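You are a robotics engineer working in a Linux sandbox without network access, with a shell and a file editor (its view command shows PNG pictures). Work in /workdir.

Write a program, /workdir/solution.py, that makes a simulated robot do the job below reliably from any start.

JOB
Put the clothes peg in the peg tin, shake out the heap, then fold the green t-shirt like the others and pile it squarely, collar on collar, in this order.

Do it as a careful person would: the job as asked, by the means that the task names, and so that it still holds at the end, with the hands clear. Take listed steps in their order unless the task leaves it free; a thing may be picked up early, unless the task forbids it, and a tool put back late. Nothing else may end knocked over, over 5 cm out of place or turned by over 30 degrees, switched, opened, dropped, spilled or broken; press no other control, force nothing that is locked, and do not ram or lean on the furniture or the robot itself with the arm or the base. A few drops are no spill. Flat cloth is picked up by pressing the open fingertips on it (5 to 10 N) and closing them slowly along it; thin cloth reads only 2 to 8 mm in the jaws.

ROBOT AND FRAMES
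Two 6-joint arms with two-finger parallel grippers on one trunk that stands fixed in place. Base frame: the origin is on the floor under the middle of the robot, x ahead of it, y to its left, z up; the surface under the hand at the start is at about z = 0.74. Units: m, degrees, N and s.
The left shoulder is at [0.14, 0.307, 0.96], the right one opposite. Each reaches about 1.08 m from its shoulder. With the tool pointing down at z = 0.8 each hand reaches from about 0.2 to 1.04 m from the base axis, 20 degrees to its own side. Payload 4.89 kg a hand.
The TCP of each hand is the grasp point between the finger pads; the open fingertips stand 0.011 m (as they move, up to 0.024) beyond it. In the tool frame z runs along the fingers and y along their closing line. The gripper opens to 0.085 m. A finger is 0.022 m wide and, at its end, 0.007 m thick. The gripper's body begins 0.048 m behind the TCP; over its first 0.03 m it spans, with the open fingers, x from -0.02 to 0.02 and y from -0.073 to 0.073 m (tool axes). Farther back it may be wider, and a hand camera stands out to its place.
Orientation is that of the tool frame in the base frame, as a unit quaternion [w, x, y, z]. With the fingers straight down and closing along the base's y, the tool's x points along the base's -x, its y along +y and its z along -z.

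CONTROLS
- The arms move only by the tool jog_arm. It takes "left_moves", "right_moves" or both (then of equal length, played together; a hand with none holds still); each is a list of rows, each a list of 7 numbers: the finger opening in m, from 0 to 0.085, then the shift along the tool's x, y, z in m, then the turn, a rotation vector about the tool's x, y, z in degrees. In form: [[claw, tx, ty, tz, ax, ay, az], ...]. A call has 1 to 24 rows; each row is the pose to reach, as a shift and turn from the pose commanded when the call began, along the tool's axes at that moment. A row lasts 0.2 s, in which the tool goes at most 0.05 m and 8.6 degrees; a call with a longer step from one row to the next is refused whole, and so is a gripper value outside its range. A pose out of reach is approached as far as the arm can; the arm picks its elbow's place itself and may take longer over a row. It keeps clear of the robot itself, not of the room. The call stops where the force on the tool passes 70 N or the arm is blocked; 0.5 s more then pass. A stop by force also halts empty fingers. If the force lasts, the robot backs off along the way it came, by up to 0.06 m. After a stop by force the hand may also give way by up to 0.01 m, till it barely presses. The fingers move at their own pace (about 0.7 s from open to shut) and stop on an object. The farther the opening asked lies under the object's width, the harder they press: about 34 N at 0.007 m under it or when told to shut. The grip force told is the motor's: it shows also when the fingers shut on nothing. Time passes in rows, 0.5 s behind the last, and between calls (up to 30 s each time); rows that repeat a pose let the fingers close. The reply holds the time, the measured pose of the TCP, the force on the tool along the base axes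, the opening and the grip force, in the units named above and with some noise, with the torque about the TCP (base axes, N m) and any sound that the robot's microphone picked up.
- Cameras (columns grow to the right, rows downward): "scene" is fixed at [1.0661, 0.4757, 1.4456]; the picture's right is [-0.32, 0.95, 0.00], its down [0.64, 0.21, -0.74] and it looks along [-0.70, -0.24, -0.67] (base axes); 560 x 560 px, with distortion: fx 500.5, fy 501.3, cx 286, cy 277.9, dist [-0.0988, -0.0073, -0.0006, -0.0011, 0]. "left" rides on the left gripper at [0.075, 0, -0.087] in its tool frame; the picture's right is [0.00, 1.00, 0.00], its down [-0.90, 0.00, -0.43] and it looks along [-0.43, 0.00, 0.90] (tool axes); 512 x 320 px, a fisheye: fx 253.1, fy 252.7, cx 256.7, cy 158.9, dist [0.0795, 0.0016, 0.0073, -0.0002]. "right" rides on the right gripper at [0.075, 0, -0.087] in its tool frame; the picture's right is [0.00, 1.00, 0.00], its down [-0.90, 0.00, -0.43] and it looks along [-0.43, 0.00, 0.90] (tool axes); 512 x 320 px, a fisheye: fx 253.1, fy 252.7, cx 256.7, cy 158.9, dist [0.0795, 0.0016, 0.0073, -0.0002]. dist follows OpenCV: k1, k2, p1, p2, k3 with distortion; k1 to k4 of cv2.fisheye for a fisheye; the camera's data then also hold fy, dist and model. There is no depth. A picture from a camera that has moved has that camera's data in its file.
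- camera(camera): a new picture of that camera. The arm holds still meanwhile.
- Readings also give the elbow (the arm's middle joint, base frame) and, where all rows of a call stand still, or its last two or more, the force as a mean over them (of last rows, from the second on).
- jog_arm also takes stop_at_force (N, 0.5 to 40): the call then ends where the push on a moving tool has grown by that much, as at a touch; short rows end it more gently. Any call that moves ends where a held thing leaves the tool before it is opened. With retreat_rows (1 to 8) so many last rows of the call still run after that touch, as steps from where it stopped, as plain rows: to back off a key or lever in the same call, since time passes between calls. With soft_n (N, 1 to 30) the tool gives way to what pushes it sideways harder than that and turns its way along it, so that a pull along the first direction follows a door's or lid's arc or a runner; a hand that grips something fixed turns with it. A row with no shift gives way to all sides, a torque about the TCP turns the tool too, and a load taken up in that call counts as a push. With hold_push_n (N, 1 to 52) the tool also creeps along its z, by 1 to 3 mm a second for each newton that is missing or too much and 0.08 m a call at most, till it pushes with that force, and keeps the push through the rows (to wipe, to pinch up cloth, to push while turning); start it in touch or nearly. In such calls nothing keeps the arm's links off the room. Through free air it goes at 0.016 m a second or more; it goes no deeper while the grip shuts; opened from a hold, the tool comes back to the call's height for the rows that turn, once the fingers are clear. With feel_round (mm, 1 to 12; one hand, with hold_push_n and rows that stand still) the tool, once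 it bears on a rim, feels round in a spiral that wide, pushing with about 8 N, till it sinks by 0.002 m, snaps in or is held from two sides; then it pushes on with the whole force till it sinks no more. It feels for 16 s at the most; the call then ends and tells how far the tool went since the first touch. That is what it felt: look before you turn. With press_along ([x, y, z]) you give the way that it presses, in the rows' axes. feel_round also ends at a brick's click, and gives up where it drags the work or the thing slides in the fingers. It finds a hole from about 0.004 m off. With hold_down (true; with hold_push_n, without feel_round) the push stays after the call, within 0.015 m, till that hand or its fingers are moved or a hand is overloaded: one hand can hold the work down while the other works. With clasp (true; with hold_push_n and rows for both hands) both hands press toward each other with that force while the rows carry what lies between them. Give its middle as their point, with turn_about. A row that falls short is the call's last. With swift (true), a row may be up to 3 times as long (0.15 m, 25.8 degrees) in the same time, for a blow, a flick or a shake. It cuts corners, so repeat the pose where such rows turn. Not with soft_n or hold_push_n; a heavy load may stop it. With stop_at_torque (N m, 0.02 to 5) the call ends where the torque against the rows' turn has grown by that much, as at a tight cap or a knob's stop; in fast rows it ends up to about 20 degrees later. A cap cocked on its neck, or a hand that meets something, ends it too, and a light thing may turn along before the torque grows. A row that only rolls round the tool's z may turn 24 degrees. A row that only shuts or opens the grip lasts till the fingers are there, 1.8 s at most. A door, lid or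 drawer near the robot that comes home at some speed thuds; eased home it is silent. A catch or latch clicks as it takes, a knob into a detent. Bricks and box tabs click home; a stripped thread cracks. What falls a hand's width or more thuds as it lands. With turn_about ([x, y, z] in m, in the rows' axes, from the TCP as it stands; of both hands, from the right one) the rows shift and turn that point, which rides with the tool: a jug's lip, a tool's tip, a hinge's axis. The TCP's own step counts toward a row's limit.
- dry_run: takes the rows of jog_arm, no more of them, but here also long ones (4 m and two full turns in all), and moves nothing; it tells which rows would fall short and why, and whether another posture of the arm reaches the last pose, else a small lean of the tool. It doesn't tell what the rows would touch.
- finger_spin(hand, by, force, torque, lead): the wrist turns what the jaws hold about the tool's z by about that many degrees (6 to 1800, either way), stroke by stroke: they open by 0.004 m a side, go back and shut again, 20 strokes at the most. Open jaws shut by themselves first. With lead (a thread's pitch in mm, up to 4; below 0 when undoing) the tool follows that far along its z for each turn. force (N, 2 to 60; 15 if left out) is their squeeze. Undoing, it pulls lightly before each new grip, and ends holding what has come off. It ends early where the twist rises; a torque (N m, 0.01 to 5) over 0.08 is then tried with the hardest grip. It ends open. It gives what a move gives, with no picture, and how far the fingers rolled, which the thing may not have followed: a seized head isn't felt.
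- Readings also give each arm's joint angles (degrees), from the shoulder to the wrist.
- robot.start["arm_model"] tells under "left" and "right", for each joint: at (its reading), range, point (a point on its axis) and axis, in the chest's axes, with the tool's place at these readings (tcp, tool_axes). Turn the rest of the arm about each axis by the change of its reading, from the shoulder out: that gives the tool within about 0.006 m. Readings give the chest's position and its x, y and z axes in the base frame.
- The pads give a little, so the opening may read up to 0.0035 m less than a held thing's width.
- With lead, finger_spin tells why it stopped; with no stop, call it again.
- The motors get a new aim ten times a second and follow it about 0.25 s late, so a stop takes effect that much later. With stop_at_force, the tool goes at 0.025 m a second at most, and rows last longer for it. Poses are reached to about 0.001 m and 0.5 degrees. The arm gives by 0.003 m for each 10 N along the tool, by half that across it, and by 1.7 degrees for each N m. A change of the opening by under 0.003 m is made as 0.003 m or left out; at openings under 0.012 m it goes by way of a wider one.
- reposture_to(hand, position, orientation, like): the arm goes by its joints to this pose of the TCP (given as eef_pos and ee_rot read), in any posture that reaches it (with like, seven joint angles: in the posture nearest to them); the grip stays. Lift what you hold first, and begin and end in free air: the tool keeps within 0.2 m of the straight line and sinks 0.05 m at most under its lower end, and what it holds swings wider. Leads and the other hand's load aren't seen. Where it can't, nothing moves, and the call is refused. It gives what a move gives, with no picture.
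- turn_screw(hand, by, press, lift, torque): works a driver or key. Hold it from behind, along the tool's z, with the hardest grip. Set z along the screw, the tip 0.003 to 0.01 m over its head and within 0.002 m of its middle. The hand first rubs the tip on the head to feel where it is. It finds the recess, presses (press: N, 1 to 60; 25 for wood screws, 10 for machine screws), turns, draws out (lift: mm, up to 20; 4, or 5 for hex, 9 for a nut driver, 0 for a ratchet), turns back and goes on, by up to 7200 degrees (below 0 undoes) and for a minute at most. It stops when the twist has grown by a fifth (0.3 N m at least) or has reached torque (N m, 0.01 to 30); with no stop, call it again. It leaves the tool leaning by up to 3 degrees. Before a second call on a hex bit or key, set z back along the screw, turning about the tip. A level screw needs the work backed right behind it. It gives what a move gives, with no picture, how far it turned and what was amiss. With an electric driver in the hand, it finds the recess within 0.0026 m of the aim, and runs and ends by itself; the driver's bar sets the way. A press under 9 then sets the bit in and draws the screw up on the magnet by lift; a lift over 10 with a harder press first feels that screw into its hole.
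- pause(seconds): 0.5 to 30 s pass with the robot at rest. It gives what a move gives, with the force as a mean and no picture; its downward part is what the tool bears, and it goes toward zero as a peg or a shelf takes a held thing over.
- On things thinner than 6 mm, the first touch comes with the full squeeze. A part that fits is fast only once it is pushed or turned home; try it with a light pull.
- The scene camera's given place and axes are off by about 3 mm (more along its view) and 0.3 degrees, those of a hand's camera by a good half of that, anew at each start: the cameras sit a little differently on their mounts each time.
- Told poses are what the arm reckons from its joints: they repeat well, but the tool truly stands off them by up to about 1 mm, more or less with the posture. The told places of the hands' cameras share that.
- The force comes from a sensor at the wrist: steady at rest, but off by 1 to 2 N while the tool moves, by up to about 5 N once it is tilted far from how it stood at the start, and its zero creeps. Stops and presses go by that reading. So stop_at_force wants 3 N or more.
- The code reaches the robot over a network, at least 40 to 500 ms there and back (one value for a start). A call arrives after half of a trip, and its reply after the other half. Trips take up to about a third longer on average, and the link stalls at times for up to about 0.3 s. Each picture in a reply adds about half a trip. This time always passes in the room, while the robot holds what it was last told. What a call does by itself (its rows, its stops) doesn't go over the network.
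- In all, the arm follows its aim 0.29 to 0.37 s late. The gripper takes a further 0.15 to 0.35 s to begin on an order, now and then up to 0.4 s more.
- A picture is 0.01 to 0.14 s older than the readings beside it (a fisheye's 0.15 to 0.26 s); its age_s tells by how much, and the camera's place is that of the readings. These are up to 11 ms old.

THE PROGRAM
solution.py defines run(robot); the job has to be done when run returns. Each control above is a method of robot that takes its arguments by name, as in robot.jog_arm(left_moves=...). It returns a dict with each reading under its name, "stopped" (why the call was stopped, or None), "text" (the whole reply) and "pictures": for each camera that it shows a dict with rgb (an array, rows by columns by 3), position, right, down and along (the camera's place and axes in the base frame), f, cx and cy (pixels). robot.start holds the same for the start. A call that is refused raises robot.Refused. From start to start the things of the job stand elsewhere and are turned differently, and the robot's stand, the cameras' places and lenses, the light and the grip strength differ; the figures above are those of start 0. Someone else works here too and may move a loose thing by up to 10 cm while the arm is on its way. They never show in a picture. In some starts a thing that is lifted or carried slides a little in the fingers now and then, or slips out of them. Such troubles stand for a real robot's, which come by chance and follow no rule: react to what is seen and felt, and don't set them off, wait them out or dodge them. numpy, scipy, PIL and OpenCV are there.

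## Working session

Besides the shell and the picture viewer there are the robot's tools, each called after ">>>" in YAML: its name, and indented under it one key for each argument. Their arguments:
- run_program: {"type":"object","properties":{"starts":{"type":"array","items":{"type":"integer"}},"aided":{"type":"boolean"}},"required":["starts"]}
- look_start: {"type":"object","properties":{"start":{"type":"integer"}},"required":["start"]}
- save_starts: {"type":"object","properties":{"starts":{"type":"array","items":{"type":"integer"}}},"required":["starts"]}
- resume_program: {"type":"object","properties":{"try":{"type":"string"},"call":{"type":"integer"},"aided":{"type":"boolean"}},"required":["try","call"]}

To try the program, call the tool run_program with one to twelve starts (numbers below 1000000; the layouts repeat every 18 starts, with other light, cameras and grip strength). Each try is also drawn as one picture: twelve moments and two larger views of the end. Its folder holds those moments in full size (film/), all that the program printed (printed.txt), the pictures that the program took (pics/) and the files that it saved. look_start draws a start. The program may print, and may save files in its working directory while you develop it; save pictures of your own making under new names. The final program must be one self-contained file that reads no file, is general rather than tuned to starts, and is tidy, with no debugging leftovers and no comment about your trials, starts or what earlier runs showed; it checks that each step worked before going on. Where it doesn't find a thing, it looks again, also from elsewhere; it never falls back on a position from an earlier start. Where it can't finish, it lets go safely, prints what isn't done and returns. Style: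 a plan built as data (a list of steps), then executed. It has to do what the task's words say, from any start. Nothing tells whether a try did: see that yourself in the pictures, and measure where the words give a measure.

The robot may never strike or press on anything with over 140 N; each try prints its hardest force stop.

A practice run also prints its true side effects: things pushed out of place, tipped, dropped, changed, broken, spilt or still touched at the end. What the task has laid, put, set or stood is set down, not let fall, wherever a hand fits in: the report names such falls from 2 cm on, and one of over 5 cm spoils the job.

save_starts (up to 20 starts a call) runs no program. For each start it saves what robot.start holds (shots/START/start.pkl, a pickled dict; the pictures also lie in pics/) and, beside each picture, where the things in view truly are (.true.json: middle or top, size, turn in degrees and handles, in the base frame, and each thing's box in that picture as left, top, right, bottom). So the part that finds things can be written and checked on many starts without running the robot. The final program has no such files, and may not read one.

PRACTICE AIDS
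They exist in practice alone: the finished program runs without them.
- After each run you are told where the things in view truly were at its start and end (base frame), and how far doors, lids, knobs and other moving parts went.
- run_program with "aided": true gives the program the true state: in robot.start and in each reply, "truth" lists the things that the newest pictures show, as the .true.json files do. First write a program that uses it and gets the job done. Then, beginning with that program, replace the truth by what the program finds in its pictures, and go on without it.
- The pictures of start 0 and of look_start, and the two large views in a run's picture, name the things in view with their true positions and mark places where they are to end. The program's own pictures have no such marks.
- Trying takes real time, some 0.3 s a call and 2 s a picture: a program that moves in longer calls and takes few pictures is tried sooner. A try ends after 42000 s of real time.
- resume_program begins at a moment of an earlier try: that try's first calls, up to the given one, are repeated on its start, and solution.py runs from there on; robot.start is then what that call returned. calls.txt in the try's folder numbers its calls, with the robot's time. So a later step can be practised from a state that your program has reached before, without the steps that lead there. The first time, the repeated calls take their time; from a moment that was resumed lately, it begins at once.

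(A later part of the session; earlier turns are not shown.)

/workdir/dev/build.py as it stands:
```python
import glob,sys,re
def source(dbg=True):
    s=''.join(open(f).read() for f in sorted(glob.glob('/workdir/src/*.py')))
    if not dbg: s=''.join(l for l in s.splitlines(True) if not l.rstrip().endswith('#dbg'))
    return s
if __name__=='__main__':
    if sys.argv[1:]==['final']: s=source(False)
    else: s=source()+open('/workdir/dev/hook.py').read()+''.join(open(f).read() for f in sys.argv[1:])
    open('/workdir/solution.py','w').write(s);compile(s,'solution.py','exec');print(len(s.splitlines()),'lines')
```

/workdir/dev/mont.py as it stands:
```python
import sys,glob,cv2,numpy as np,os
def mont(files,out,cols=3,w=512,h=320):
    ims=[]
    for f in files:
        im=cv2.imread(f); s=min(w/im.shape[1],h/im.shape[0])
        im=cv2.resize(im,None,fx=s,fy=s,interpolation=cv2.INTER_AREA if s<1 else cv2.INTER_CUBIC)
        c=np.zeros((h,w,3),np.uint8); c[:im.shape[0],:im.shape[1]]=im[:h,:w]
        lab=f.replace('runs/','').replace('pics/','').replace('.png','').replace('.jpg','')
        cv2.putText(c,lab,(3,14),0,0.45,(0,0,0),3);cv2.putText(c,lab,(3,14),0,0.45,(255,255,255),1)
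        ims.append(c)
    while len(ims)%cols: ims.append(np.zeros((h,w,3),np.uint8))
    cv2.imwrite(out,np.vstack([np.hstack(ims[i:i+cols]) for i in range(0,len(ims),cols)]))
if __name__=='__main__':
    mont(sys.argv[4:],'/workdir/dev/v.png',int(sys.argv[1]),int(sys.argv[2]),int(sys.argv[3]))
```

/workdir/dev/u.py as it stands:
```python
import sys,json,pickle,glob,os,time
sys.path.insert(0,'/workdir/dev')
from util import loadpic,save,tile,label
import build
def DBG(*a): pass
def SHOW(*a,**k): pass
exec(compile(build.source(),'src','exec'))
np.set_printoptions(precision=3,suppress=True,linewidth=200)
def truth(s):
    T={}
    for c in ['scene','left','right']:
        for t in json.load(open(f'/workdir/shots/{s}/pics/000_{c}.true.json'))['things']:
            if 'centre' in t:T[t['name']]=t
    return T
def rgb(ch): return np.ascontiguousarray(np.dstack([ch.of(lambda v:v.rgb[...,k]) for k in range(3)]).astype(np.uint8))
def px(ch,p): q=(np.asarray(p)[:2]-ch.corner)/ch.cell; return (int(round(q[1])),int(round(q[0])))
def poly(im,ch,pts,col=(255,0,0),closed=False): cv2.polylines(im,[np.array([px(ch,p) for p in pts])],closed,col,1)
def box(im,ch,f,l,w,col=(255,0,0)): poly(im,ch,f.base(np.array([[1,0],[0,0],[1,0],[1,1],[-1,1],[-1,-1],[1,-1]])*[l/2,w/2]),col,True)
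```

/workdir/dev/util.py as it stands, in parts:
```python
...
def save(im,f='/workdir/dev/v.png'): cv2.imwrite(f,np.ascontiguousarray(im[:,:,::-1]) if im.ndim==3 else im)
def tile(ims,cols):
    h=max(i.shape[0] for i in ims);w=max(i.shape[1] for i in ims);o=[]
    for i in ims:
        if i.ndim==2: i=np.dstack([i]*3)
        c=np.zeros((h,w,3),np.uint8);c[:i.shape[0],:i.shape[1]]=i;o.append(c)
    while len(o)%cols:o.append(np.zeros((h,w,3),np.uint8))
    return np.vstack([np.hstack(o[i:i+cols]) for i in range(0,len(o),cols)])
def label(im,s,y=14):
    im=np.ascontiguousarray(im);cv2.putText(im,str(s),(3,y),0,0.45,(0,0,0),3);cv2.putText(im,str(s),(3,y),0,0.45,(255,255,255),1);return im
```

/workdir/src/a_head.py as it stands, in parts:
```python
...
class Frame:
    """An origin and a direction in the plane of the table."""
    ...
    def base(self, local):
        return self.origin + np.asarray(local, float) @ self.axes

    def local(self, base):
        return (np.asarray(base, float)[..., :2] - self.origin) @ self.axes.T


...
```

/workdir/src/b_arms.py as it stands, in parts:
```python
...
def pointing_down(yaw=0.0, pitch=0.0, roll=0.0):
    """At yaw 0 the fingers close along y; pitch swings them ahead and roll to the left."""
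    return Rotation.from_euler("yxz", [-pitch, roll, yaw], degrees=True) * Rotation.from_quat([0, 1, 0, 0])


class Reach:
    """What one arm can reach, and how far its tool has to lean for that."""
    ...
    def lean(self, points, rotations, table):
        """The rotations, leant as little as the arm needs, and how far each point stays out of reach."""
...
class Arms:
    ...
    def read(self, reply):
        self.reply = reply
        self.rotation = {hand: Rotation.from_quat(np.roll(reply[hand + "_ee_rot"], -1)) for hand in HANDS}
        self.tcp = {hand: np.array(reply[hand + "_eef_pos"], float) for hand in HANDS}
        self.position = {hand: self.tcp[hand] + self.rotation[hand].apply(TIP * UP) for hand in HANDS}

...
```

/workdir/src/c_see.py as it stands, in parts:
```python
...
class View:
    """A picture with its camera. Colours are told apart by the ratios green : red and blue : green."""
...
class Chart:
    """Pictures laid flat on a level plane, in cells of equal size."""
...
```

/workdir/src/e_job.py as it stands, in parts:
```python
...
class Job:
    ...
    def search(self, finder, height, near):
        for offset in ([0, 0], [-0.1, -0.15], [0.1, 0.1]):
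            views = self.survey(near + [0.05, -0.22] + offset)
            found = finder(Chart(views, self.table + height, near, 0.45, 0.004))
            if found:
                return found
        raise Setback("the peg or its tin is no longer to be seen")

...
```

```bash
cd /workdir && sed -n '18,50p' runs/006_start3/log.txt | cut -c1-250; grep -H SETBACK runs/006_start*/log.txt; grep -h "^bench" runs/006_start{0,1,2,3,5,6,7,8,9,10,11,14}/log.txt | tr '\n' ' '; for s in 2 14; do sed -n '/^bench/,$p' runs/006_start$s/log.txt | cut -c1-260; done
```

```text
== STEP peg after call 11
 12[  21| 16.9] 6 sw l:[0.679 0.368 0.963] F[0 1 1] g85.1 
 13[  22|  0.0] pic left [[0.873,0.054,0.733],[0.837,0.079,0.733],[0.879,0.133,0.749],[0.882,0.116,0.733]] [0.781,0.115,0.828] 0.1 0.901
   show s04_peg Frame([0.68484, 0.37338],143.130)
 14[  23| 18.2] 3 sw l:[0.685 0.374 0.84 ] F[0 1 0] g85.1 
 15[  24|  0.0] pic left [[0.873,0.054,0.733],[0.837,0.079,0.733],[0.879,0.133,0.749],[0.882,0.116,0.733]] [0.781,0.115,0.828] 0.1 0.901
   show s05_peg Frame([0.68249, 0.37382],144.246)
 16[  25| 20.0] 5  l:[0.683 0.374 0.793] F[0 1 1] g39.9 
 17[  28| 23.6] 20 st l:[0.683 0.374 0.755] F[0 1 2] g39.9 stopped in row 15 (left hand): the force on the tool changed by as much as was asked; the commanded pose now lies on the row's line, as far along as the tool got
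 18[  31| 26.1] 2  l:[0.683 0.374 0.758] F[0 1 1] g12.9 
 19[  32| 27.4] 3  l:[0.683 0.374 0.858] F[0 0 1] g12.9 
== STEP tin after call 19
 20[  34| 28.9] 4 sw l:[0.794 0.472 0.996] F[0 1 0] g12.9 
 21[  35|  0.0] pic left [[0.873,0.054,0.733],[0.837,0.079,0.733],[0.879,0.133,0.749],[0.882,0.116,0.733]] [0.781,0.115,0.828] 0.1 0.901
tin score 0.9039
   show s06_tin Frame([0.746, 0.514],15.000)
 22[  38| 30.9] 4 sw l:[0.747 0.514 0.806] F[-1  1  1] g12.9 
 23[  42| 35.0] 19 st l:[0.747 0.513 0.762] F[0 0 2] g12.9 stopped in row 18 (left hand): the force on the tool changed by as much as was asked; the commanded pose now lies on the row's line, as far along as the tool got
 24[  44| 36.7] 5  l:[0.747 0.513 0.852] F[0 1 0] g27.7 
 25[  45| 38.2] 1 sw l:[0.747 0.514 0.852] F[0 0 1] g85.1 
 26[  46| 39.6] 3 sw l:[0.8   0.482 0.956] F[-1  0  1] g85.1 
 27[  47|  0.0] pic left [[0.873,0.054,0.733],[0.837,0.079,0.733],[0.879,0.133,0.749],[0.882,0.116,0.733]] [0.781,0.115,0.828] 0.1 0.901
tin score 0.8363
   show s07_tin Frame([0.746, 0.514],15.000)
   show s08_in
== STEP x after call 27
bench Frame([0.53949, 0.18398],-11.000)
 28[  49| 42.9] 11 sw l:[1.057 0.283 0.762] F[0 1 1] g60.0 r:[ 0.985 -0.109  0.763] F[0 0 0] g60.0 
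 29[  51| 44.4] 4 ho l:[1.062 0.283 0.754] F[-1  1  4] g60.4 r:[ 0.988 -0.108  0.754] F[-1  0  3] g60.4 
 30[  53| 47.1] 7 ho l:[1.064 0.285 0.759] F[-2  4  8] g0.0 r:[ 0.988 -0.11   0.757] F[ 0 -3  5] g0.0 
 31[  55| 48.6] 4 sw l:[1.061 0.284 1.051] F[0 1 0] g0.0 r:[ 0.984 -0.109  1.052] F[ 1 -1  0] g0.0 
theta 0 [0.44, 0.42]
 32[  57| 50.7] 7 sw l:[0.878 0.353 0.956] F[0 1 0] g0.0 r:[ 0.79  -0.1    0.955] F[0 0 0] g0.0 
runs/006_start0/log.txt:SETBACK a move was cut short: stopped in row 4 (left hand): the held thing left the tool; the commanded pose is now the measured one
runs/006_start0/log.txt:SETBACK the peg met the tin's rim
runs/006_start0/log.txt:SETBACK the peg met the tin's rim
runs/006_start0/log.txt:SETBACK a move was cut short: stopped in row 7 (right hand): the held thing left the tool; the commanded pose is now the measured one
runs/006_start11/log.txt:SETBACK a move was cut short: stopped in row 3 (left hand): the held thing left the tool; the commanded pose is now the measured one
runs/006_start14/log.txt:SETBACK a move was cut short: stopped in row 1 (left hand): the arm was blocked (arm near the other arm); the commanded pose is now the measured one
runs/006_start14/log.txt:SETBACK a move was cut short: stopped in row 1 (left hand): the arm was blocked (arm near the other arm); the commanded pose is now the measured one
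runs/006_start14/log.txt:SETBACK a move was cut short: stopped in row 7 (right hand): the held thing left the tool; the commanded pose is now the measured one
runs/006_start5/log.txt:SETBACK a move was cut short: stopped in row 7 (left hand): the held thing left the tool; the commanded pose is now the measured one
runs/006_start5/log.txt:SETBACK a move was cut short: stopped in row 3 (right hand): the held thing left the tool; the commanded pose is now the measured one
runs/006_start6/log.txt:SETBACK a move was cut short: stopped in row 3 (left hand): the held thing left the tool; the commanded pose is now the measured one
runs/006_start7/log.txt:SETBACK a move was cut short: stopped in row 3 (right hand): the held thing left the tool; the commanded pose is now the measured one
runs/006_start7/log.txt:SETBACK a move was cut short: stopped in row 3 (right hand): the held thing left the tool; the commanded pose is now the measured one
runs/006_start7/log.txt:SETBACK a move was cut short: stopped in row 1 (left hand): the arm was blocked (arm near the other arm); the commanded pose is now the measured one
runs/006_start8/log.txt:SETBACK a move was cut short: stopped in row 7 (left hand): the held thing left the tool; the commanded pose is now the measured one
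runs/006_start9/log.txt:SETBACK a move was cut short: stopped in row 2 (left hand): the held thing left the tool; the commanded pose is now the measured one
runs/006_start9/log.txt:SETBACK a move was cut short: stopped in row 7 (left hand): the held thing left the tool; the commanded pose is now the measured one
bench Frame([0.39254, 0.13756],-11.000) bench Frame([0.39254, 0.13756],-11.000) bench Frame([0.23677, -0.02484],6.000) bench Frame([0.31203, 0.10777],0.000) bench Frame([0.53949, 0.18398],-11.000) bench Frame([0.45318, 0.05707],-5.000) bench Frame([0.45318, 0.05707],-5.000) bench Frame([0.45318, 0.05707],-5.000) bench Frame([0.28453, 0.04476],-4.000) bench Frame([0.28453, 0.04476],-4.000) bench Frame([0.25896, 0.17715],-3.000) bench Frame([0.25896, 0.17715],-3.000) bench Frame([0.25896, 0.17715],-3.000) bench Frame([0.37856, 0.08399],-14.000) bench Frame([0.37856, 0.08399],-14.000) bench Frame([0.23817, 0.14874],3.000) bench Frame([0.23817, 0.14874],3.000) bench Frame([0.23817, 0.14874],3.000) bench Frame([0.25573, 0.14224],0.000) bench Frame([0.26692, 0.077],8.000) bench Frame([0.26692, 0.077],8.000) bench Frame([0.26376, -0.29686],7.000) bench Frame([0.26376, -0.29686],7.000) bench Frame([0.26376, -0.29686],7.000) bench Frame([0.31203, 0.10777],0.000)
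 28[  51| 46.4] 11 sw l:[0.812 0.31  0.781] F[0 0 0] g60.5 r:[ 0.812 -0.093  0.781] F[0 0 0] g60.8 
 29[  53| 48.1] 4 ho l:[0.812 0.31  0.768] F[0 0 0] g59.9 r:[ 0.812 -0.093  0.769] F[0 0 0] g60.8 
 30[  56| 51.2] 7 ho l:[0.813 0.31  0.773] F[ 0  1 10] g0.0 r:[ 0.812 -0.092  0.774] F[ 0  1 10] g0.0 
 31[  58| 53.8] 4 sw l:[0.813 0.31  1.067] F[0 0 0] g0.0 r:[ 0.812 -0.091  1.068] F[0 0 0] g0.0 
theta 0 [0.46, 0.44]
 32[  60| 55.9] 6 sw l:[0.619 0.337 0.974] F[ 0 -1  0] g0.0 r:[ 0.62  -0.123  0.974] F[0 0 0] g0.0 
theta 45 [0.31, 0.41]
 33[  61| 57.6] 4 sw l:[0.457 0.271 0.973] F[0 0 0] g0.0 r:[ 0.783 -0.055  0.973] F[0 0 0] g0.0 
theta 60 [0.16, 0.35]
 34[  63| 59.9] 6 sw l:[0.421 0.223 0.974] F[-1 -1  0] g0.0 r:[ 0.82  -0.008  0.973] F[0 0 0] g0.0 
theta 75 [-0.03, 0.28]
 35[  66| 61.9] 6 sw l:[0.397 0.167 0.975] F[0 0 0] g0.0 r:[0.838 0.047 0.975] F[ 0 -1  0] g0.0 
theta 90 [-0.2, 0.2]
 36[  68| 64.9] 6 sw l:[0.39  0.107 0.973] F[ 0 -1  0] g0.0 r:[0.844 0.105 0.973] F[ 0 -1 -1] g0.0 
theta 45 [0.31, 0.41]
 37[  71| 67.4] 4 sw l:[0.457 0.271 0.973] F[0 0 0] g0.0 r:[ 0.782 -0.055  0.973] F[ 0  0 -1] g0.0 
theta 0 [0.46, 0.44]
 38[  73| 69.3] 4 sw l:[0.62  0.338 0.974] F[0 0 0] g0.0 r:[ 0.62  -0.122  0.974] F[0 0 0] g0.0 
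theta 0 [0.46, 0.44]
 39[  75| 72.2] 10 sw l:[0.62  0.338 0.974] F[0 0 0] g0.0 r:[ 0.62  -0.122  0.974] F[0 0 0] g0.0 
theta -45 [0.33, 0.13]
 40[  77| 74.1] 4 sw l:[0.782 0.27  0.973] F[0 0 0] g0.0 r:[ 0.458 -0.056  0.973] F[0 0 0] g0.0 
theta -60 [0.26, -0.04]
 41[  79| 76.3] 6 sw l:[0.82  0.223 0.974] F[0 0 0] g0.0 r:[ 0.421 -0.006  0.974] F[0 0 0] g0.0 
theta -75 [0.18, -0.2]
 42[  82| 78.5] 6 sw l:[0.842 0.167 0.973] F[0 0 0] g0.0 r:[0.398 0.048 0.973] F[0 0 0] g0.0 
theta -90 [0.1, -0.33]
 43[  83| 79.8] 6 sw l:[0.844 0.129 1.14 ] F[ 0  0 -1] g0.0 r:[0.393 0.087 1.132] F[ 0  0 -1] g0.0 right hand out of reach, approached as far as the arm can: row 2 (row 2: the arm would meet the other arm; short by 0.008 m and 0.0 degrees)
theta -45 [0.33, 0.13]
 44[  85| 81.5] 4 sw l:[0.782 0.269 0.973] F[-1  0  0] g0.0 r:[ 0.456 -0.055  0.974] F[ 0  0 -1] g0.0 
theta 0 [0.46, 0.44]
 45[  86| 83.2] 4 sw l:[0.62  0.338 0.973] F[0 0 0] g0.0 r:[ 0.62  -0.122  0.974] F[-1  0  0] g0.0 
END
bench Frame([0.26376, -0.29686],7.000)
 28[  55| 46.7] 11 sw l:[ 0.736 -0.035  0.769] F[0 1 1] g59.7 r:[ 0.785 -0.435  0.77 ] F[ 0 -1  0] g59.9 
 29[  56| 48.4] 4 ho l:[ 0.736 -0.035  0.763] F[0 0 1] g59.7 r:[ 0.785 -0.435  0.759] F[-1  0  1] g59.9 
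 30[  59| 51.5] 7 ho l:[ 0.735 -0.035  0.763] F[0 0 1] g0.0 r:[ 0.785 -0.434  0.762] F[-4  1 13] g0.0 
 31[  61| 53.2] 4 sw l:[ 0.737 -0.035  1.063] F[0 0 1] g0.0 r:[ 0.785 -0.433  1.056] F[-2 -1 -1] g0.0 
theta 0 [0.37, 0.41]
 32[  63| 55.2] 6 sw l:[ 0.589 -0.026  0.962] F[0 0 1] g0.0 r:[ 0.645 -0.481  0.963] F[-1  0  0] g0.0 
theta 45 [-0.04, 0.23]
 33[  65| 56.8] 4 sw l:[ 0.437 -0.112  0.962] F[0 0 1] g0.0 r:[ 0.799 -0.395  0.962] F[-1  0  0] g0.0 
theta 60 [-0.19, 0.15]
 34[  66| 58.4] 6 sw l:[ 0.409 -0.156  1.179] F[0 0 1] g0.0 r:[ 0.825 -0.349  1.188] F[-1  0  0] g0.0 left hand out of reach, approached as far as the arm can: row 3 (row 3: the arm would meet the other arm; short by 0.034 m and 2.0 degrees) | right hand out o
theta 75 [-0.32, 0.06]
 35[  67| 59.2] 5 sw l:[ 0.409 -0.156  1.179] F[0 0 1] g0.0 r:[ 0.824 -0.349  1.188] F[ 0 -1  0] g0.0 left hand out of reach, approached as far as the arm can: row 1 (row 1: the arm would meet the other arm; short by 0.03 m and 7.0 degrees) | right hand out of
SETBACK a move was cut short: stopped in row 1 (left hand): the arm was blocked (arm near the other arm); the commanded pose is now the measured one
== STEP x after call 35
bench Frame([0.26376, -0.29686],7.000)
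 36[  69| 62.3] 11 sw l:[ 0.735 -0.037  0.77 ] F[0 0 1] g59.9 r:[ 0.784 -0.435  0.77 ] F[-1  1  0] g60.5 stops so far: 1
 37[  71| 64.0] 4 ho l:[ 0.735 -0.037  0.763] F[ 0 -1  1] g59.9 r:[ 0.784 -0.435  0.763] F[-1  0  0] g60.5 stops so far: 1
 38[  72| 66.2] 7 ho l:[ 0.735 -0.037  0.763] F[0 0 1] g0.0 r:[ 0.784 -0.434  0.762] F[-4  2  6] g0.0 stops so far: 1
 39[  74| 67.8] 4 sw l:[ 0.738 -0.037  1.062] F[0 0 0] g0.0 r:[ 0.783 -0.433  1.059] F[-1  0  0] g0.0 stops so far: 1
theta 0 [0.37, 0.41]
 40[  76| 69.9] 6 sw l:[ 0.589 -0.025  0.963] F[0 0 1] g0.0 r:[ 0.645 -0.481  0.963] F[ 0 -1  1] g0.0 stops so far: 1
theta 45 [-0.04, 0.23]
 41[  78| 71.5] 4 sw l:[ 0.436 -0.112  0.963] F[0 0 2] g0.0 r:[ 0.799 -0.395  0.962] F[-1  0  0] g0.0 stops so far: 1
theta 60 [-0.19, 0.15]
 42[  79| 73.0] 6 sw l:[ 0.41  -0.158  1.183] F[0 0 0] g0.0 r:[ 0.824 -0.348  1.188] F[-1  0  0] g0.0 left hand out of reach, approached as far as the arm can: row 3 (row 3: the arm would meet the other arm; short by 0.031 m and 2.0 degrees) | right hand out o
theta 75 [-0.32, 0.06]
 43[  80| 73.8] 5 sw l:[ 0.41  -0.157  1.183] F[0 0 2] g0.0 r:[ 0.824 -0.348  1.188] F[-1  0  0] g0.0 left hand out of reach, approached as far as the arm can: row 1 (row 1: the arm would meet the other arm; short by 0.026 m and 7.0 degrees) | right hand out o
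SETBACK a move was cut short: stopped in row 1 (left hand): the arm was blocked (arm near the other arm); the commanded pose is now the measured one
== STEP x after call 43
bench Frame([0.26376, -0.29686],7.000)
 44[  82| 76.8] 11 sw l:[ 0.736 -0.037  0.771] F[ 0 -1  1] g60.5 r:[ 0.784 -0.434  0.77 ] F[-1  1  0] g59.9 stops so far: 2
 45[  83| 78.5] 4 ho l:[ 0.736 -0.037  0.765] F[0 0 1] g60.5 r:[ 0.784 -0.434  0.758] F[-1  0  0] g59.9 stops so far: 2
 46[  86| 81.1] 7 ho l:[ 0.736 -0.037  0.764] F[0 0 1] g0.0 r:[ 0.785 -0.435  0.762] F[0 0 1] g0.0 stops so far: 2 | stopped in row 7 (right hand): the held thing left the tool; the commanded pose is now the measured one
SETBACK a move was cut short: stopped in row 7 (right hand): the held thing left the tool; the commanded pose is now the measured one
END
```

```bash
cd /workdir && python3 dev/mont.py 12 150 150 $(for s in 0 1 2 3 5 6 7 8 9 10 11 14; do ls runs/006_start$s/s*_peg.png | tail -1; done) $(for s in 0 1 2 3 5 6 7 8 9 10 11 14; do ls runs/006_start$s/s*_tin.png | head -1; done) $(for s in 0 1 2 3 5 6 7 8 9 10 11 14; do ls runs/006_start$s/s*_in.png | tail -1; done) runs/006_start0/s*peg.png  runs/006_start5/s*peg.png
```

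```text
ls: cannot access 'runs/006_start0/s*_in.png': No such file or directory
```

View /workdir/dev/v.png

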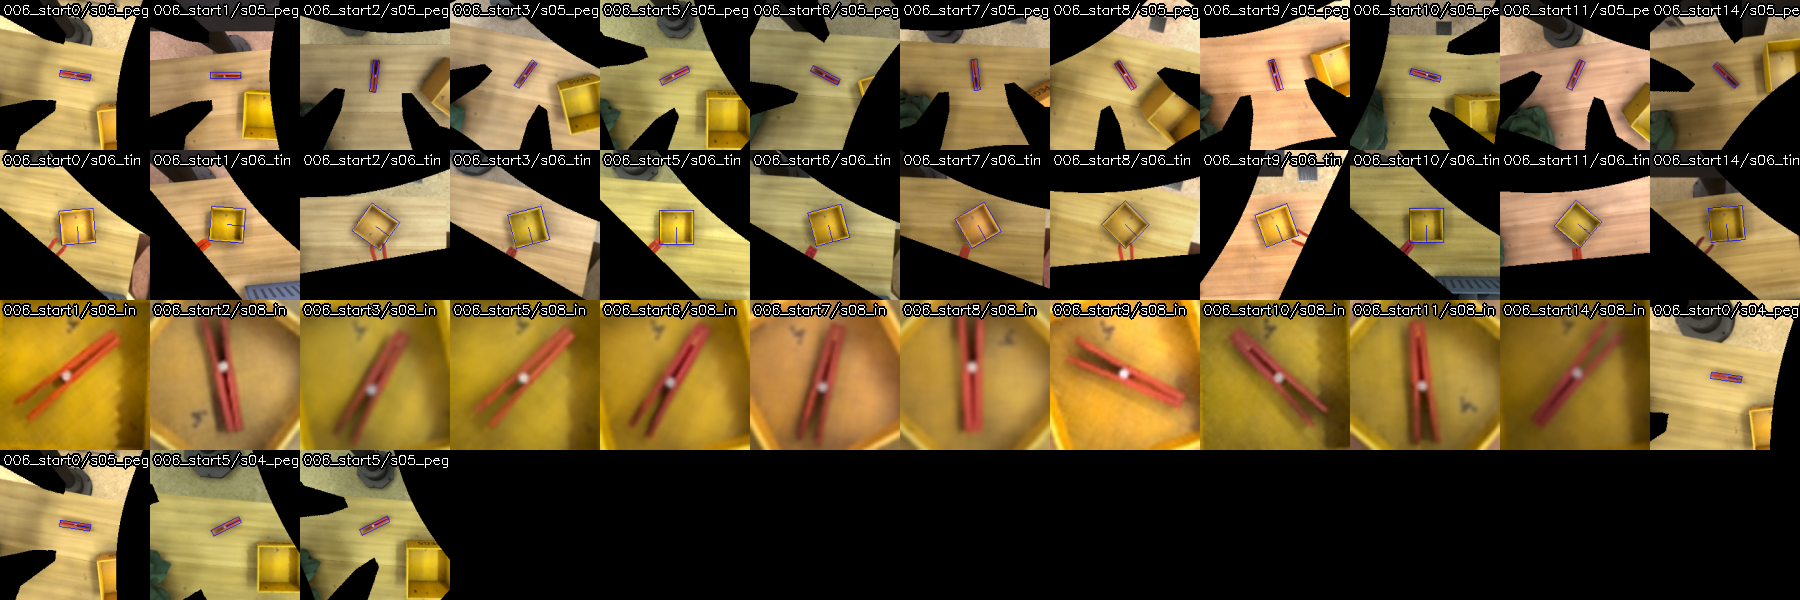

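```bash
cd /workdir && sed -n '/STEP peg/,/STEP x/p' runs/006_start0/log.txt | grep -v "pic\|show\|score" | cut -c1-150; for s in 1 2 3 5 6 7 8 9 10 11 14; do echo $s $(sed -n '/STEP peg/,/STEP x/p' runs/006_start$s/log.txt | grep " st l" | cut -c1-70) $(tail -1 runs/006_start$s/states.txt | cut -f4) $(tail -1 runs/006_start$s/states.txt | grep -o "pile_top':[0-9.]*") $(grep s03_pile runs/006_start$s/log.txt | cut -c18-); done; python3 dev/mont.py 3 512 320 $(ls runs/006_start0/pics/*left.png | tail -3 | head -2) $(ls runs/006_start8/pics/*left.png | tail -2| head -1)
```

```text
== STEP peg after call 11
 12[  24| 20.7] 7 sw l:[0.51  0.349 0.964] F[0 0 0] g85.3 
 14[  27| 22.8] 3 sw l:[0.515 0.353 0.839] F[0 0 1] g85.3 
 16[  29| 25.2] 5  l:[0.517 0.351 0.794] F[0 0 0] g40.0 
 17[  32| 28.6] 20 st l:[0.517 0.351 0.763] F[0 0 1] g40.0 stopped in row 13 (left hand): the force on the tool changed by as much as was asked; the c
 18[  35| 31.2] 2  l:[0.516 0.352 0.766] F[0 0 0] g13.2 
 19[  37| 32.9] 3  l:[0.516 0.351 0.866] F[0 0 0] g13.2 
== STEP tin after call 19
 20[  39| 34.7] 4 sw l:[0.677 0.415 1.003] F[0 0 0] g13.2 
 22[  43| 37.3] 4 sw l:[0.632 0.463 0.815] F[0 0 1] g6.8 stopped in row 4 (left hand): the held thing left the tool; the commanded pose is now the mea
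SETBACK a move was cut short: stopped in row 4 (left hand): the held thing left the tool; the commanded pose is now the measured one
== STEP tin after call 22
 23[  44| 39.1] 4 sw l:[0.68  0.421 1.004] F[0 1 0] g8.0 
 25[  47| 41.8] 4 sw l:[0.632 0.462 0.814] F[0 0 0] g8.0 
 26[  50| 45.4] 19 st l:[0.632 0.462 0.781] F[0 0 2] g8.0 stopped in row 14 (left hand): the force on the tool changed by as much as was asked; the co
 27[  51| 46.6] 1 sw l:[0.632 0.463 0.86 ] F[0 0 0] g8.0 
SETBACK the peg met the tin's rim
== STEP tin after call 27
 28[  52| 48.2] 3 sw l:[0.68  0.422 1.005] F[0 0 0] g8.0 
 30[  55| 50.9] 4 sw l:[0.631 0.462 0.814] F[0 0 0] g8.0 
 31[  58| 54.6] 19 st l:[0.631 0.462 0.781] F[0 0 1] g8.0 stopped in row 14 (left hand): the force on the tool changed by as much as was asked; the co
 32[  59| 55.8] 1 sw l:[0.631 0.461 0.861] F[-1  0  0] g8.0 
SETBACK the peg met the tin's rim
== STEP x after call 32
1 17[ 32| 28.4] 21 st l:[0.283 0.22 0.759] F[0 0 2] g40.0 stopped in 23[ 48| 41.4] 19 st l:[0.368 0.318 0.766] F[0 0 0] g13.2 stopped in 0.73655 pile_top':0.76985 Pile(Frame([0.47292, -0.45982],282.244),0.35285,0.26954)
2 17[ 29| 25.5] 20 st l:[0.394 0.276 0.772] F[0 0 1] g40.9 stopped in 23[ 44| 37.5] 19 st l:[0.417 0.454 0.779] F[0 0 1] g13.1 stopped in 0.74966 pile_top':0.78876 Pile(Frame([0.51082, -0.36668],274.664),0.35556,0.27138)
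3 17[ 28| 23.6] 20 st l:[0.683 0.374 0.755] F[0 1 2] g39.9 stopped in 23[ 42| 35.0] 19 st l:[0.747 0.513 0.762] F[0 0 2] g12.9 stopped in 0.73209 pile_top':0.77015 Pile(Frame([0.6227, -0.32667],261.008),0.35484,0.26917)
5 17[ 27| 24.8] 20 st l:[0.543 0.271 0.766] F[0 0 1] g39.9 stopped in 23[ 43| 37.1] 19 st l:[0.63 0.396 0.774] F[0 0 1] g12.9 stopped in 0.74389 pile_top':0.78367 Pile(Frame([0.61634, -0.42784],264.828),0.35081,0.26844)
6 17[ 32| 28.9] 20 st l:[0.41 0.266 0.757] F[ 0 -1 1] g40.4 stopped 23[ 48| 41.6] 19 st l:[0.456 0.406 0.764] F[0 0 2] g12.7 stopped in 0.73427 pile_top':0.77375 Pile(Frame([0.43056, -0.45592],266.575),0.35121,0.26836)
7 17[ 31| 25.4] 21 st l:[0.347 0.352 0.757] F[0 0 1] g40.4 stopped in 23[ 46| 37.5] 19 st l:[0.429 0.528 0.762] F[0 0 1] g12.8 stopped in 0.73472 pile_top':0.77098 Pile(Frame([0.40401, -0.30768],267.419),0.35275,0.26989)
8 17[ 33| 30.0] 20 st l:[0.53 0.293 0.77 ] F[0 0 1] g40.5 stopped in 23[ 49| 43.5] 19 st l:[0.598 0.396 0.777] F[0 0 0] g13.2 stopped in 0.74789 pile_top':0.78658 Pile(Frame([0.46092, -0.42814],253.986),0.35308,0.26992)
9 17[ 27| 24.8] 21 st l:[0.353 0.379 0.764] F[0 0 0] g40.3 stopped in 23[ 43| 35.9] 19 st l:[0.332 0.533 0.771] F[-1 0 -1] g13.3 stopped 0.74200 pile_top':0.77911 Pile(Frame([0.45625, -0.33138],272.219),0.35048,0.26817)
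10 17[ 31| 26.5] 21 st l:[0.367 0.358 0.766] F[ 0 -1 1] g39.9 stopped 23[ 47| 39.6] 19 st l:[0.456 0.487 0.773] F[ 0 -1 1] g13.3 stopped 0.74423 pile_top':0.77828 Pile(Frame([0.44245, -0.32037],271.422),0.35115,0.26782)
11 17[ 28| 25.1] 21 st l:[0.319 0.269 0.758] F[0 0 1] g40.3 stopped in 23[ 43| 36.3] 19 st l:[0.409 0.455 0.764] F[0 0 1] g13.1 stopped in 0.73649 pile_top':0.77151 Pile(Frame([0.5219, -0.36417],278.206),0.35241,0.26916)
14 17[ 31| 25.6] 20 st l:[ 0.331 -0.062 0.76 ] F[0 0 2] g40.5 stopped 23[ 47| 38.0] 19 st l:[0.317 0.08 0.768] F[0 0 1] g13.2 stopped in 0.73809 pile_top':0.77683 Pile(Frame([0.50533, -0.75814],278.939),0.35421,0.27044)
```

View /workdir/dev/v.png

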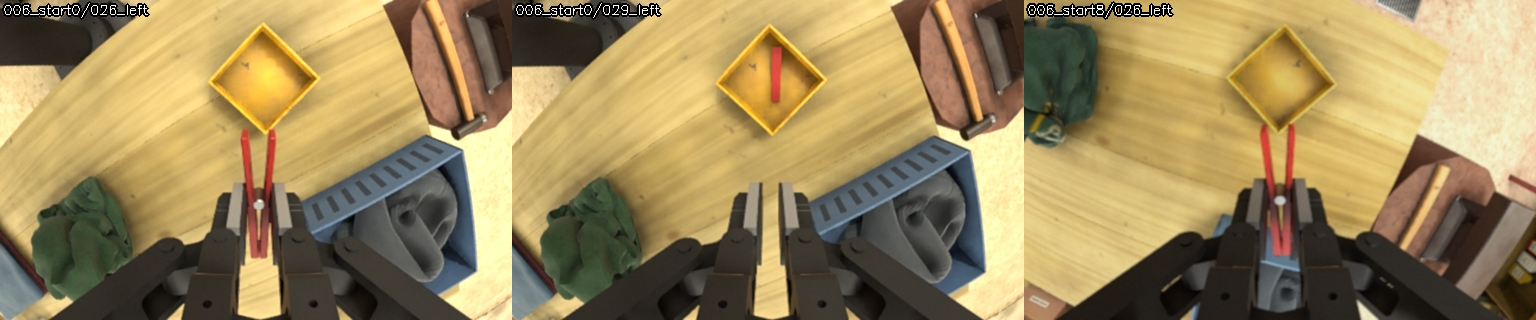

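```bash
cd /workdir/dev && cat > chain.py <<'E'
import numpy as np
from u import Reach,pointing_down,pickle,cv2,save
def sim(rows,L=0.68,n=17,mu=0.5,drag=0.5,dt=0.004,trace=None):
    # rows: (B,T,2) hand aims each 0.2 s
    B,T,_=rows.shape;l=L/n
    p=rows[:,:1]-np.arange(n+1)[None,:,None]*np.array([0,l]);v=p*0;h=rows[:,0].copy();h1=h.copy()
    for k in range(int((T+1)*0.2/dt)):
        t=min(k*dt/0.2,T-1.0001);i=int(t);aim=rows[:,i]+(t-i)*(rows[:,i+1]-rows[:,i])
        h1+=(aim-h1)*dt/0.07;h+=(h1-h)*dt/0.07
        v[...,1]-=9.81*dt;v/=1+dt*(0.3+drag*np.linalg.norm(v,axis=-1,keepdims=True));q=p+v*dt;pen=np.zeros((B,n+1))
        for it in range(6):
            q[:,0]=h
            for o in (0,1):
                d=q[:,o+1::2]-q[:,o:-1:2];m=np.linalg.norm(d,axis=-1,keepdims=True);c=d*(1-l/m)/2
                q[:,o:-1:2]+=c;q[:,o+1::2]-=c
            e=np.maximum(0,-q[...,1]);pen+=e;q[...,1]+=e
        q[...,0]-=np.clip(q[...,0]-p[...,0],-mu*pen,mu*pen);v=(q-p)/dt;p=q
        if trace is not None and k%50==0: trace.append(p[0].copy())
    return p
def path(w,T=24,step=0.146):
    r=[np.array(w[0],float)]
    for a in w[1:]:
        n=max(1,int(np.ceil(np.linalg.norm(a-r[-1])/step)));r+=list(np.linspace(r[-1],a,n+1)[1:])
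    return np.array((r+[r[-1]]*T)[:T])
if __name__=='__main__':
    R=Reach(pickle.load(open('/workdir/shots/0/start.pkl','rb')),'right')
    for y in (-0.22,-0.08,0.0):
        print(y,[(h,round(max(x for x in np.arange(0.6,1.2,0.01) if R.lean(np.array([[x,y,0.74+h]]),pointing_down(),0.74)[1][0]==0),2)) for h in (0.01,0.1,0.2,0.3,0.45,0.6,0.7,0.75,0.88)])
    P={'static':[(0.6,.75),(0.98,.68),(0.98,.68),(.98,.68),(0.45,0.02)],
     'a':[(0.45,.75),(1.0,.6),(0.85,0.2),(0.5,0.02)],
     'b':[(0.45,.75),(0.97,.72),(0.97,0.4),(0.5,0.02)],
     'c':[(0.45,.75),(0.97,.72),(0.8,0.3),(0.5,0.02)],
     'd':[(0.9,.75),(0.47,.75),(0.97,.72),(0.85,0.3),(0.5,0.02)],
     'e':[(0.97,.73),(0.54,.73),(0.97,.70),(0.9,0.42),(0.5,0.02)],
     'f':[(0.54,.73),(0.97,.70),(0.9,0.42),(0.5,0.02)],
     'g':[(0.54,.73),(0.97,.70),(0.5,0.02)],
     'h':[(0.54,.73),(0.97,.70),(1.0,0.42),(0.5,0.02)],
     'i':[(0.97,.73),(0.54,.73),(0.97,.70),(1.0,0.42),(0.5,0.02)]}
    for drag in (0,1,4):
        p=sim(np.array([path(np.array(w)) for w in P.values()]),drag=drag)
        print(drag,{k:(round(float(q[-1,0]),2),round(float(q[:,0].max()),2)) for k,q in zip(P,p)})
E
python3 chain.py | sed 's/np.float64//g'
```

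```text
-0.22 [(0.01, (1.09)), (0.1, (1.12)), (0.2, (1.13)), (0.3, (1.13)), (0.45, (1.11)), (0.6, (1.06)), (0.7, (1.01)), (0.75, (0.98)), (0.88, (0.9))]
-0.08 [(0.01, (1.06)), (0.1, (1.09)), (0.2, (1.09)), (0.3, (1.09)), (0.45, (1.07)), (0.6, (1.02)), (0.7, (0.98)), (0.75, (0.95)), (0.88, (0.86))]
0.0 [(0.01, (1.03)), (0.1, (1.06)), (0.2, (1.07)), (0.3, (1.06)), (0.45, (1.04)), (0.6, (0.99)), (0.7, (0.94)), (0.75, (0.9)), (0.88, (0.81))]
0 {'static': (1.03, 1.03), 'a': (0.78, 0.98), 'b': (1.1, 1.14), 'c': (1.17, 1.17), 'd': (1.18, 1.18), 'e': (1.02, 1.1), 'f': (0.94, 1.06), 'g': (1.05, 1.09), 'h': (0.86, 1.02), 'i': (0.94, 1.06)}
1 {'static': (1.13, 1.13), 'a': (0.7, 0.94), 'b': (0.94, 1.06), 'c': (1.02, 1.1), 'd': (0.94, 1.06), 'e': (0.78, 0.98), 'f': (0.86, 1.02), 'g': (0.98, 1.06), 'h': (0.78, 0.98), 'i': (0.7, 0.94)}
4 {'static': (1.05, 1.09), 'a': (0.62, 0.9), 'b': (0.78, 0.98), 'c': (0.86, 1.02), 'd': (0.7, 0.94), 'e': (0.7, 0.94), 'f': (0.7, 0.94), 'g': (0.82, 0.98), 'h': (0.62, 0.9), 'i': (0.62, 0.9)}
```

```bash
cd /workdir/dev && cat > b.py <<'E'
from u import *
import re
ims=[]
for s in [0,1,2,3,5,6,7,8,9,10,11,14]:
    d=f'/workdir/runs/006_start{s}'
    B=eval(re.search(r'bench (.*)',open(d+'/log.txt').read()).group(1))
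    T={}
    for l in open(d+'/truth.txt'):
        for t in eval(l.split(' ',1)[1]):
            if 'centre' in t and 'size' in t: T[t['name']+str(B.local(t['centre'])[1]>0)]=t
    def cs(t): return B.local(Frame(t['centre'][:2],t['yaw']).base(np.array([[1,1],[-1,1],[-1,-1],[1,-1]])*np.array(t['size'][:2])/2))
    m=''
    for k in ('folded blue t-shirtFalse','peg tinTrue','small laundry basketFalse','small laundry basketTrue'):
        if k in T: c=cs(T[k]);m+=f" | {k[:7]} u {c[:,0].min():.2f}..{c[:,0].max():.2f} v {c[np.argmin(abs(c[:,1])),1]:.2f}"
    print(s,m)
    st=pickle.load(open(f'/workdir/shots/{s}/start.pkl','rb'))
    ch=Chart([View(st['pictures']['scene'])],0.74,B.base([0.4,0]),0.55,0.005);im=rgb(ch);poly(im,ch,B.base([[0,-.3],[0,.3],[.8,.3],[.8,-.3]]),closed=True);ims.append(label(im,s))
save(tile(ims,6))
E
python3 b.py
```

```text
0  | folded  u 0.04..0.35 v -0.30 | peg tin u 0.11..0.24 v 0.30 | small l u 0.37..0.63 v 0.32
1  | folded  u 0.03..0.35 v -0.26 | peg tin u 0.11..0.22 v 0.27 | small l u 0.38..0.64 v 0.36
2  | folded  u 0.05..0.36 v -0.28 | peg tin u 0.04..0.18 v 0.28 | small l u 0.38..0.64 v 0.33
3  | folded  u 0.03..0.33 v -0.30 | peg tin u 0.07..0.21 v 0.30 | small l u 0.38..0.65 v 0.33
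5  | folded  u 0.06..0.35 v -0.28 | peg tin u 0.10..0.20 v 0.30 | small l u 0.37..0.64 v 0.37
6  | folded  u 0.04..0.32 v -0.31 | peg tin u 0.08..0.21 v 0.31 | small l u 0.37..0.63 v 0.34
7  | folded  u 0.03..0.32 v -0.29 | peg tin u 0.08..0.22 v 0.29 | small l u 0.37..0.63 v 0.34
8  | folded  u 0.05..0.36 v -0.29 | peg tin u 0.07..0.21 v 0.29 | small l u 0.37..0.63 v 0.33
9  | folded  u 0.05..0.34 v -0.30 | peg tin u 0.05..0.17 v 0.32 | small l u 0.37..0.64 v 0.34
10  | folded  u 0.04..0.33 v -0.28 | peg tin u 0.15..0.25 v 0.29 | small l u 0.37..0.64 v 0.37
11  | folded  u 0.05..0.33 v -0.29 | peg tin u 0.12..0.26 v 0.29 | small l u 0.37..0.64 v 0.35
14  | folded  u 0.04..0.34 v -0.30 | peg tin u 0.05..0.15 v 0.32 | small l u 0.37..0.63 v 0.35
```

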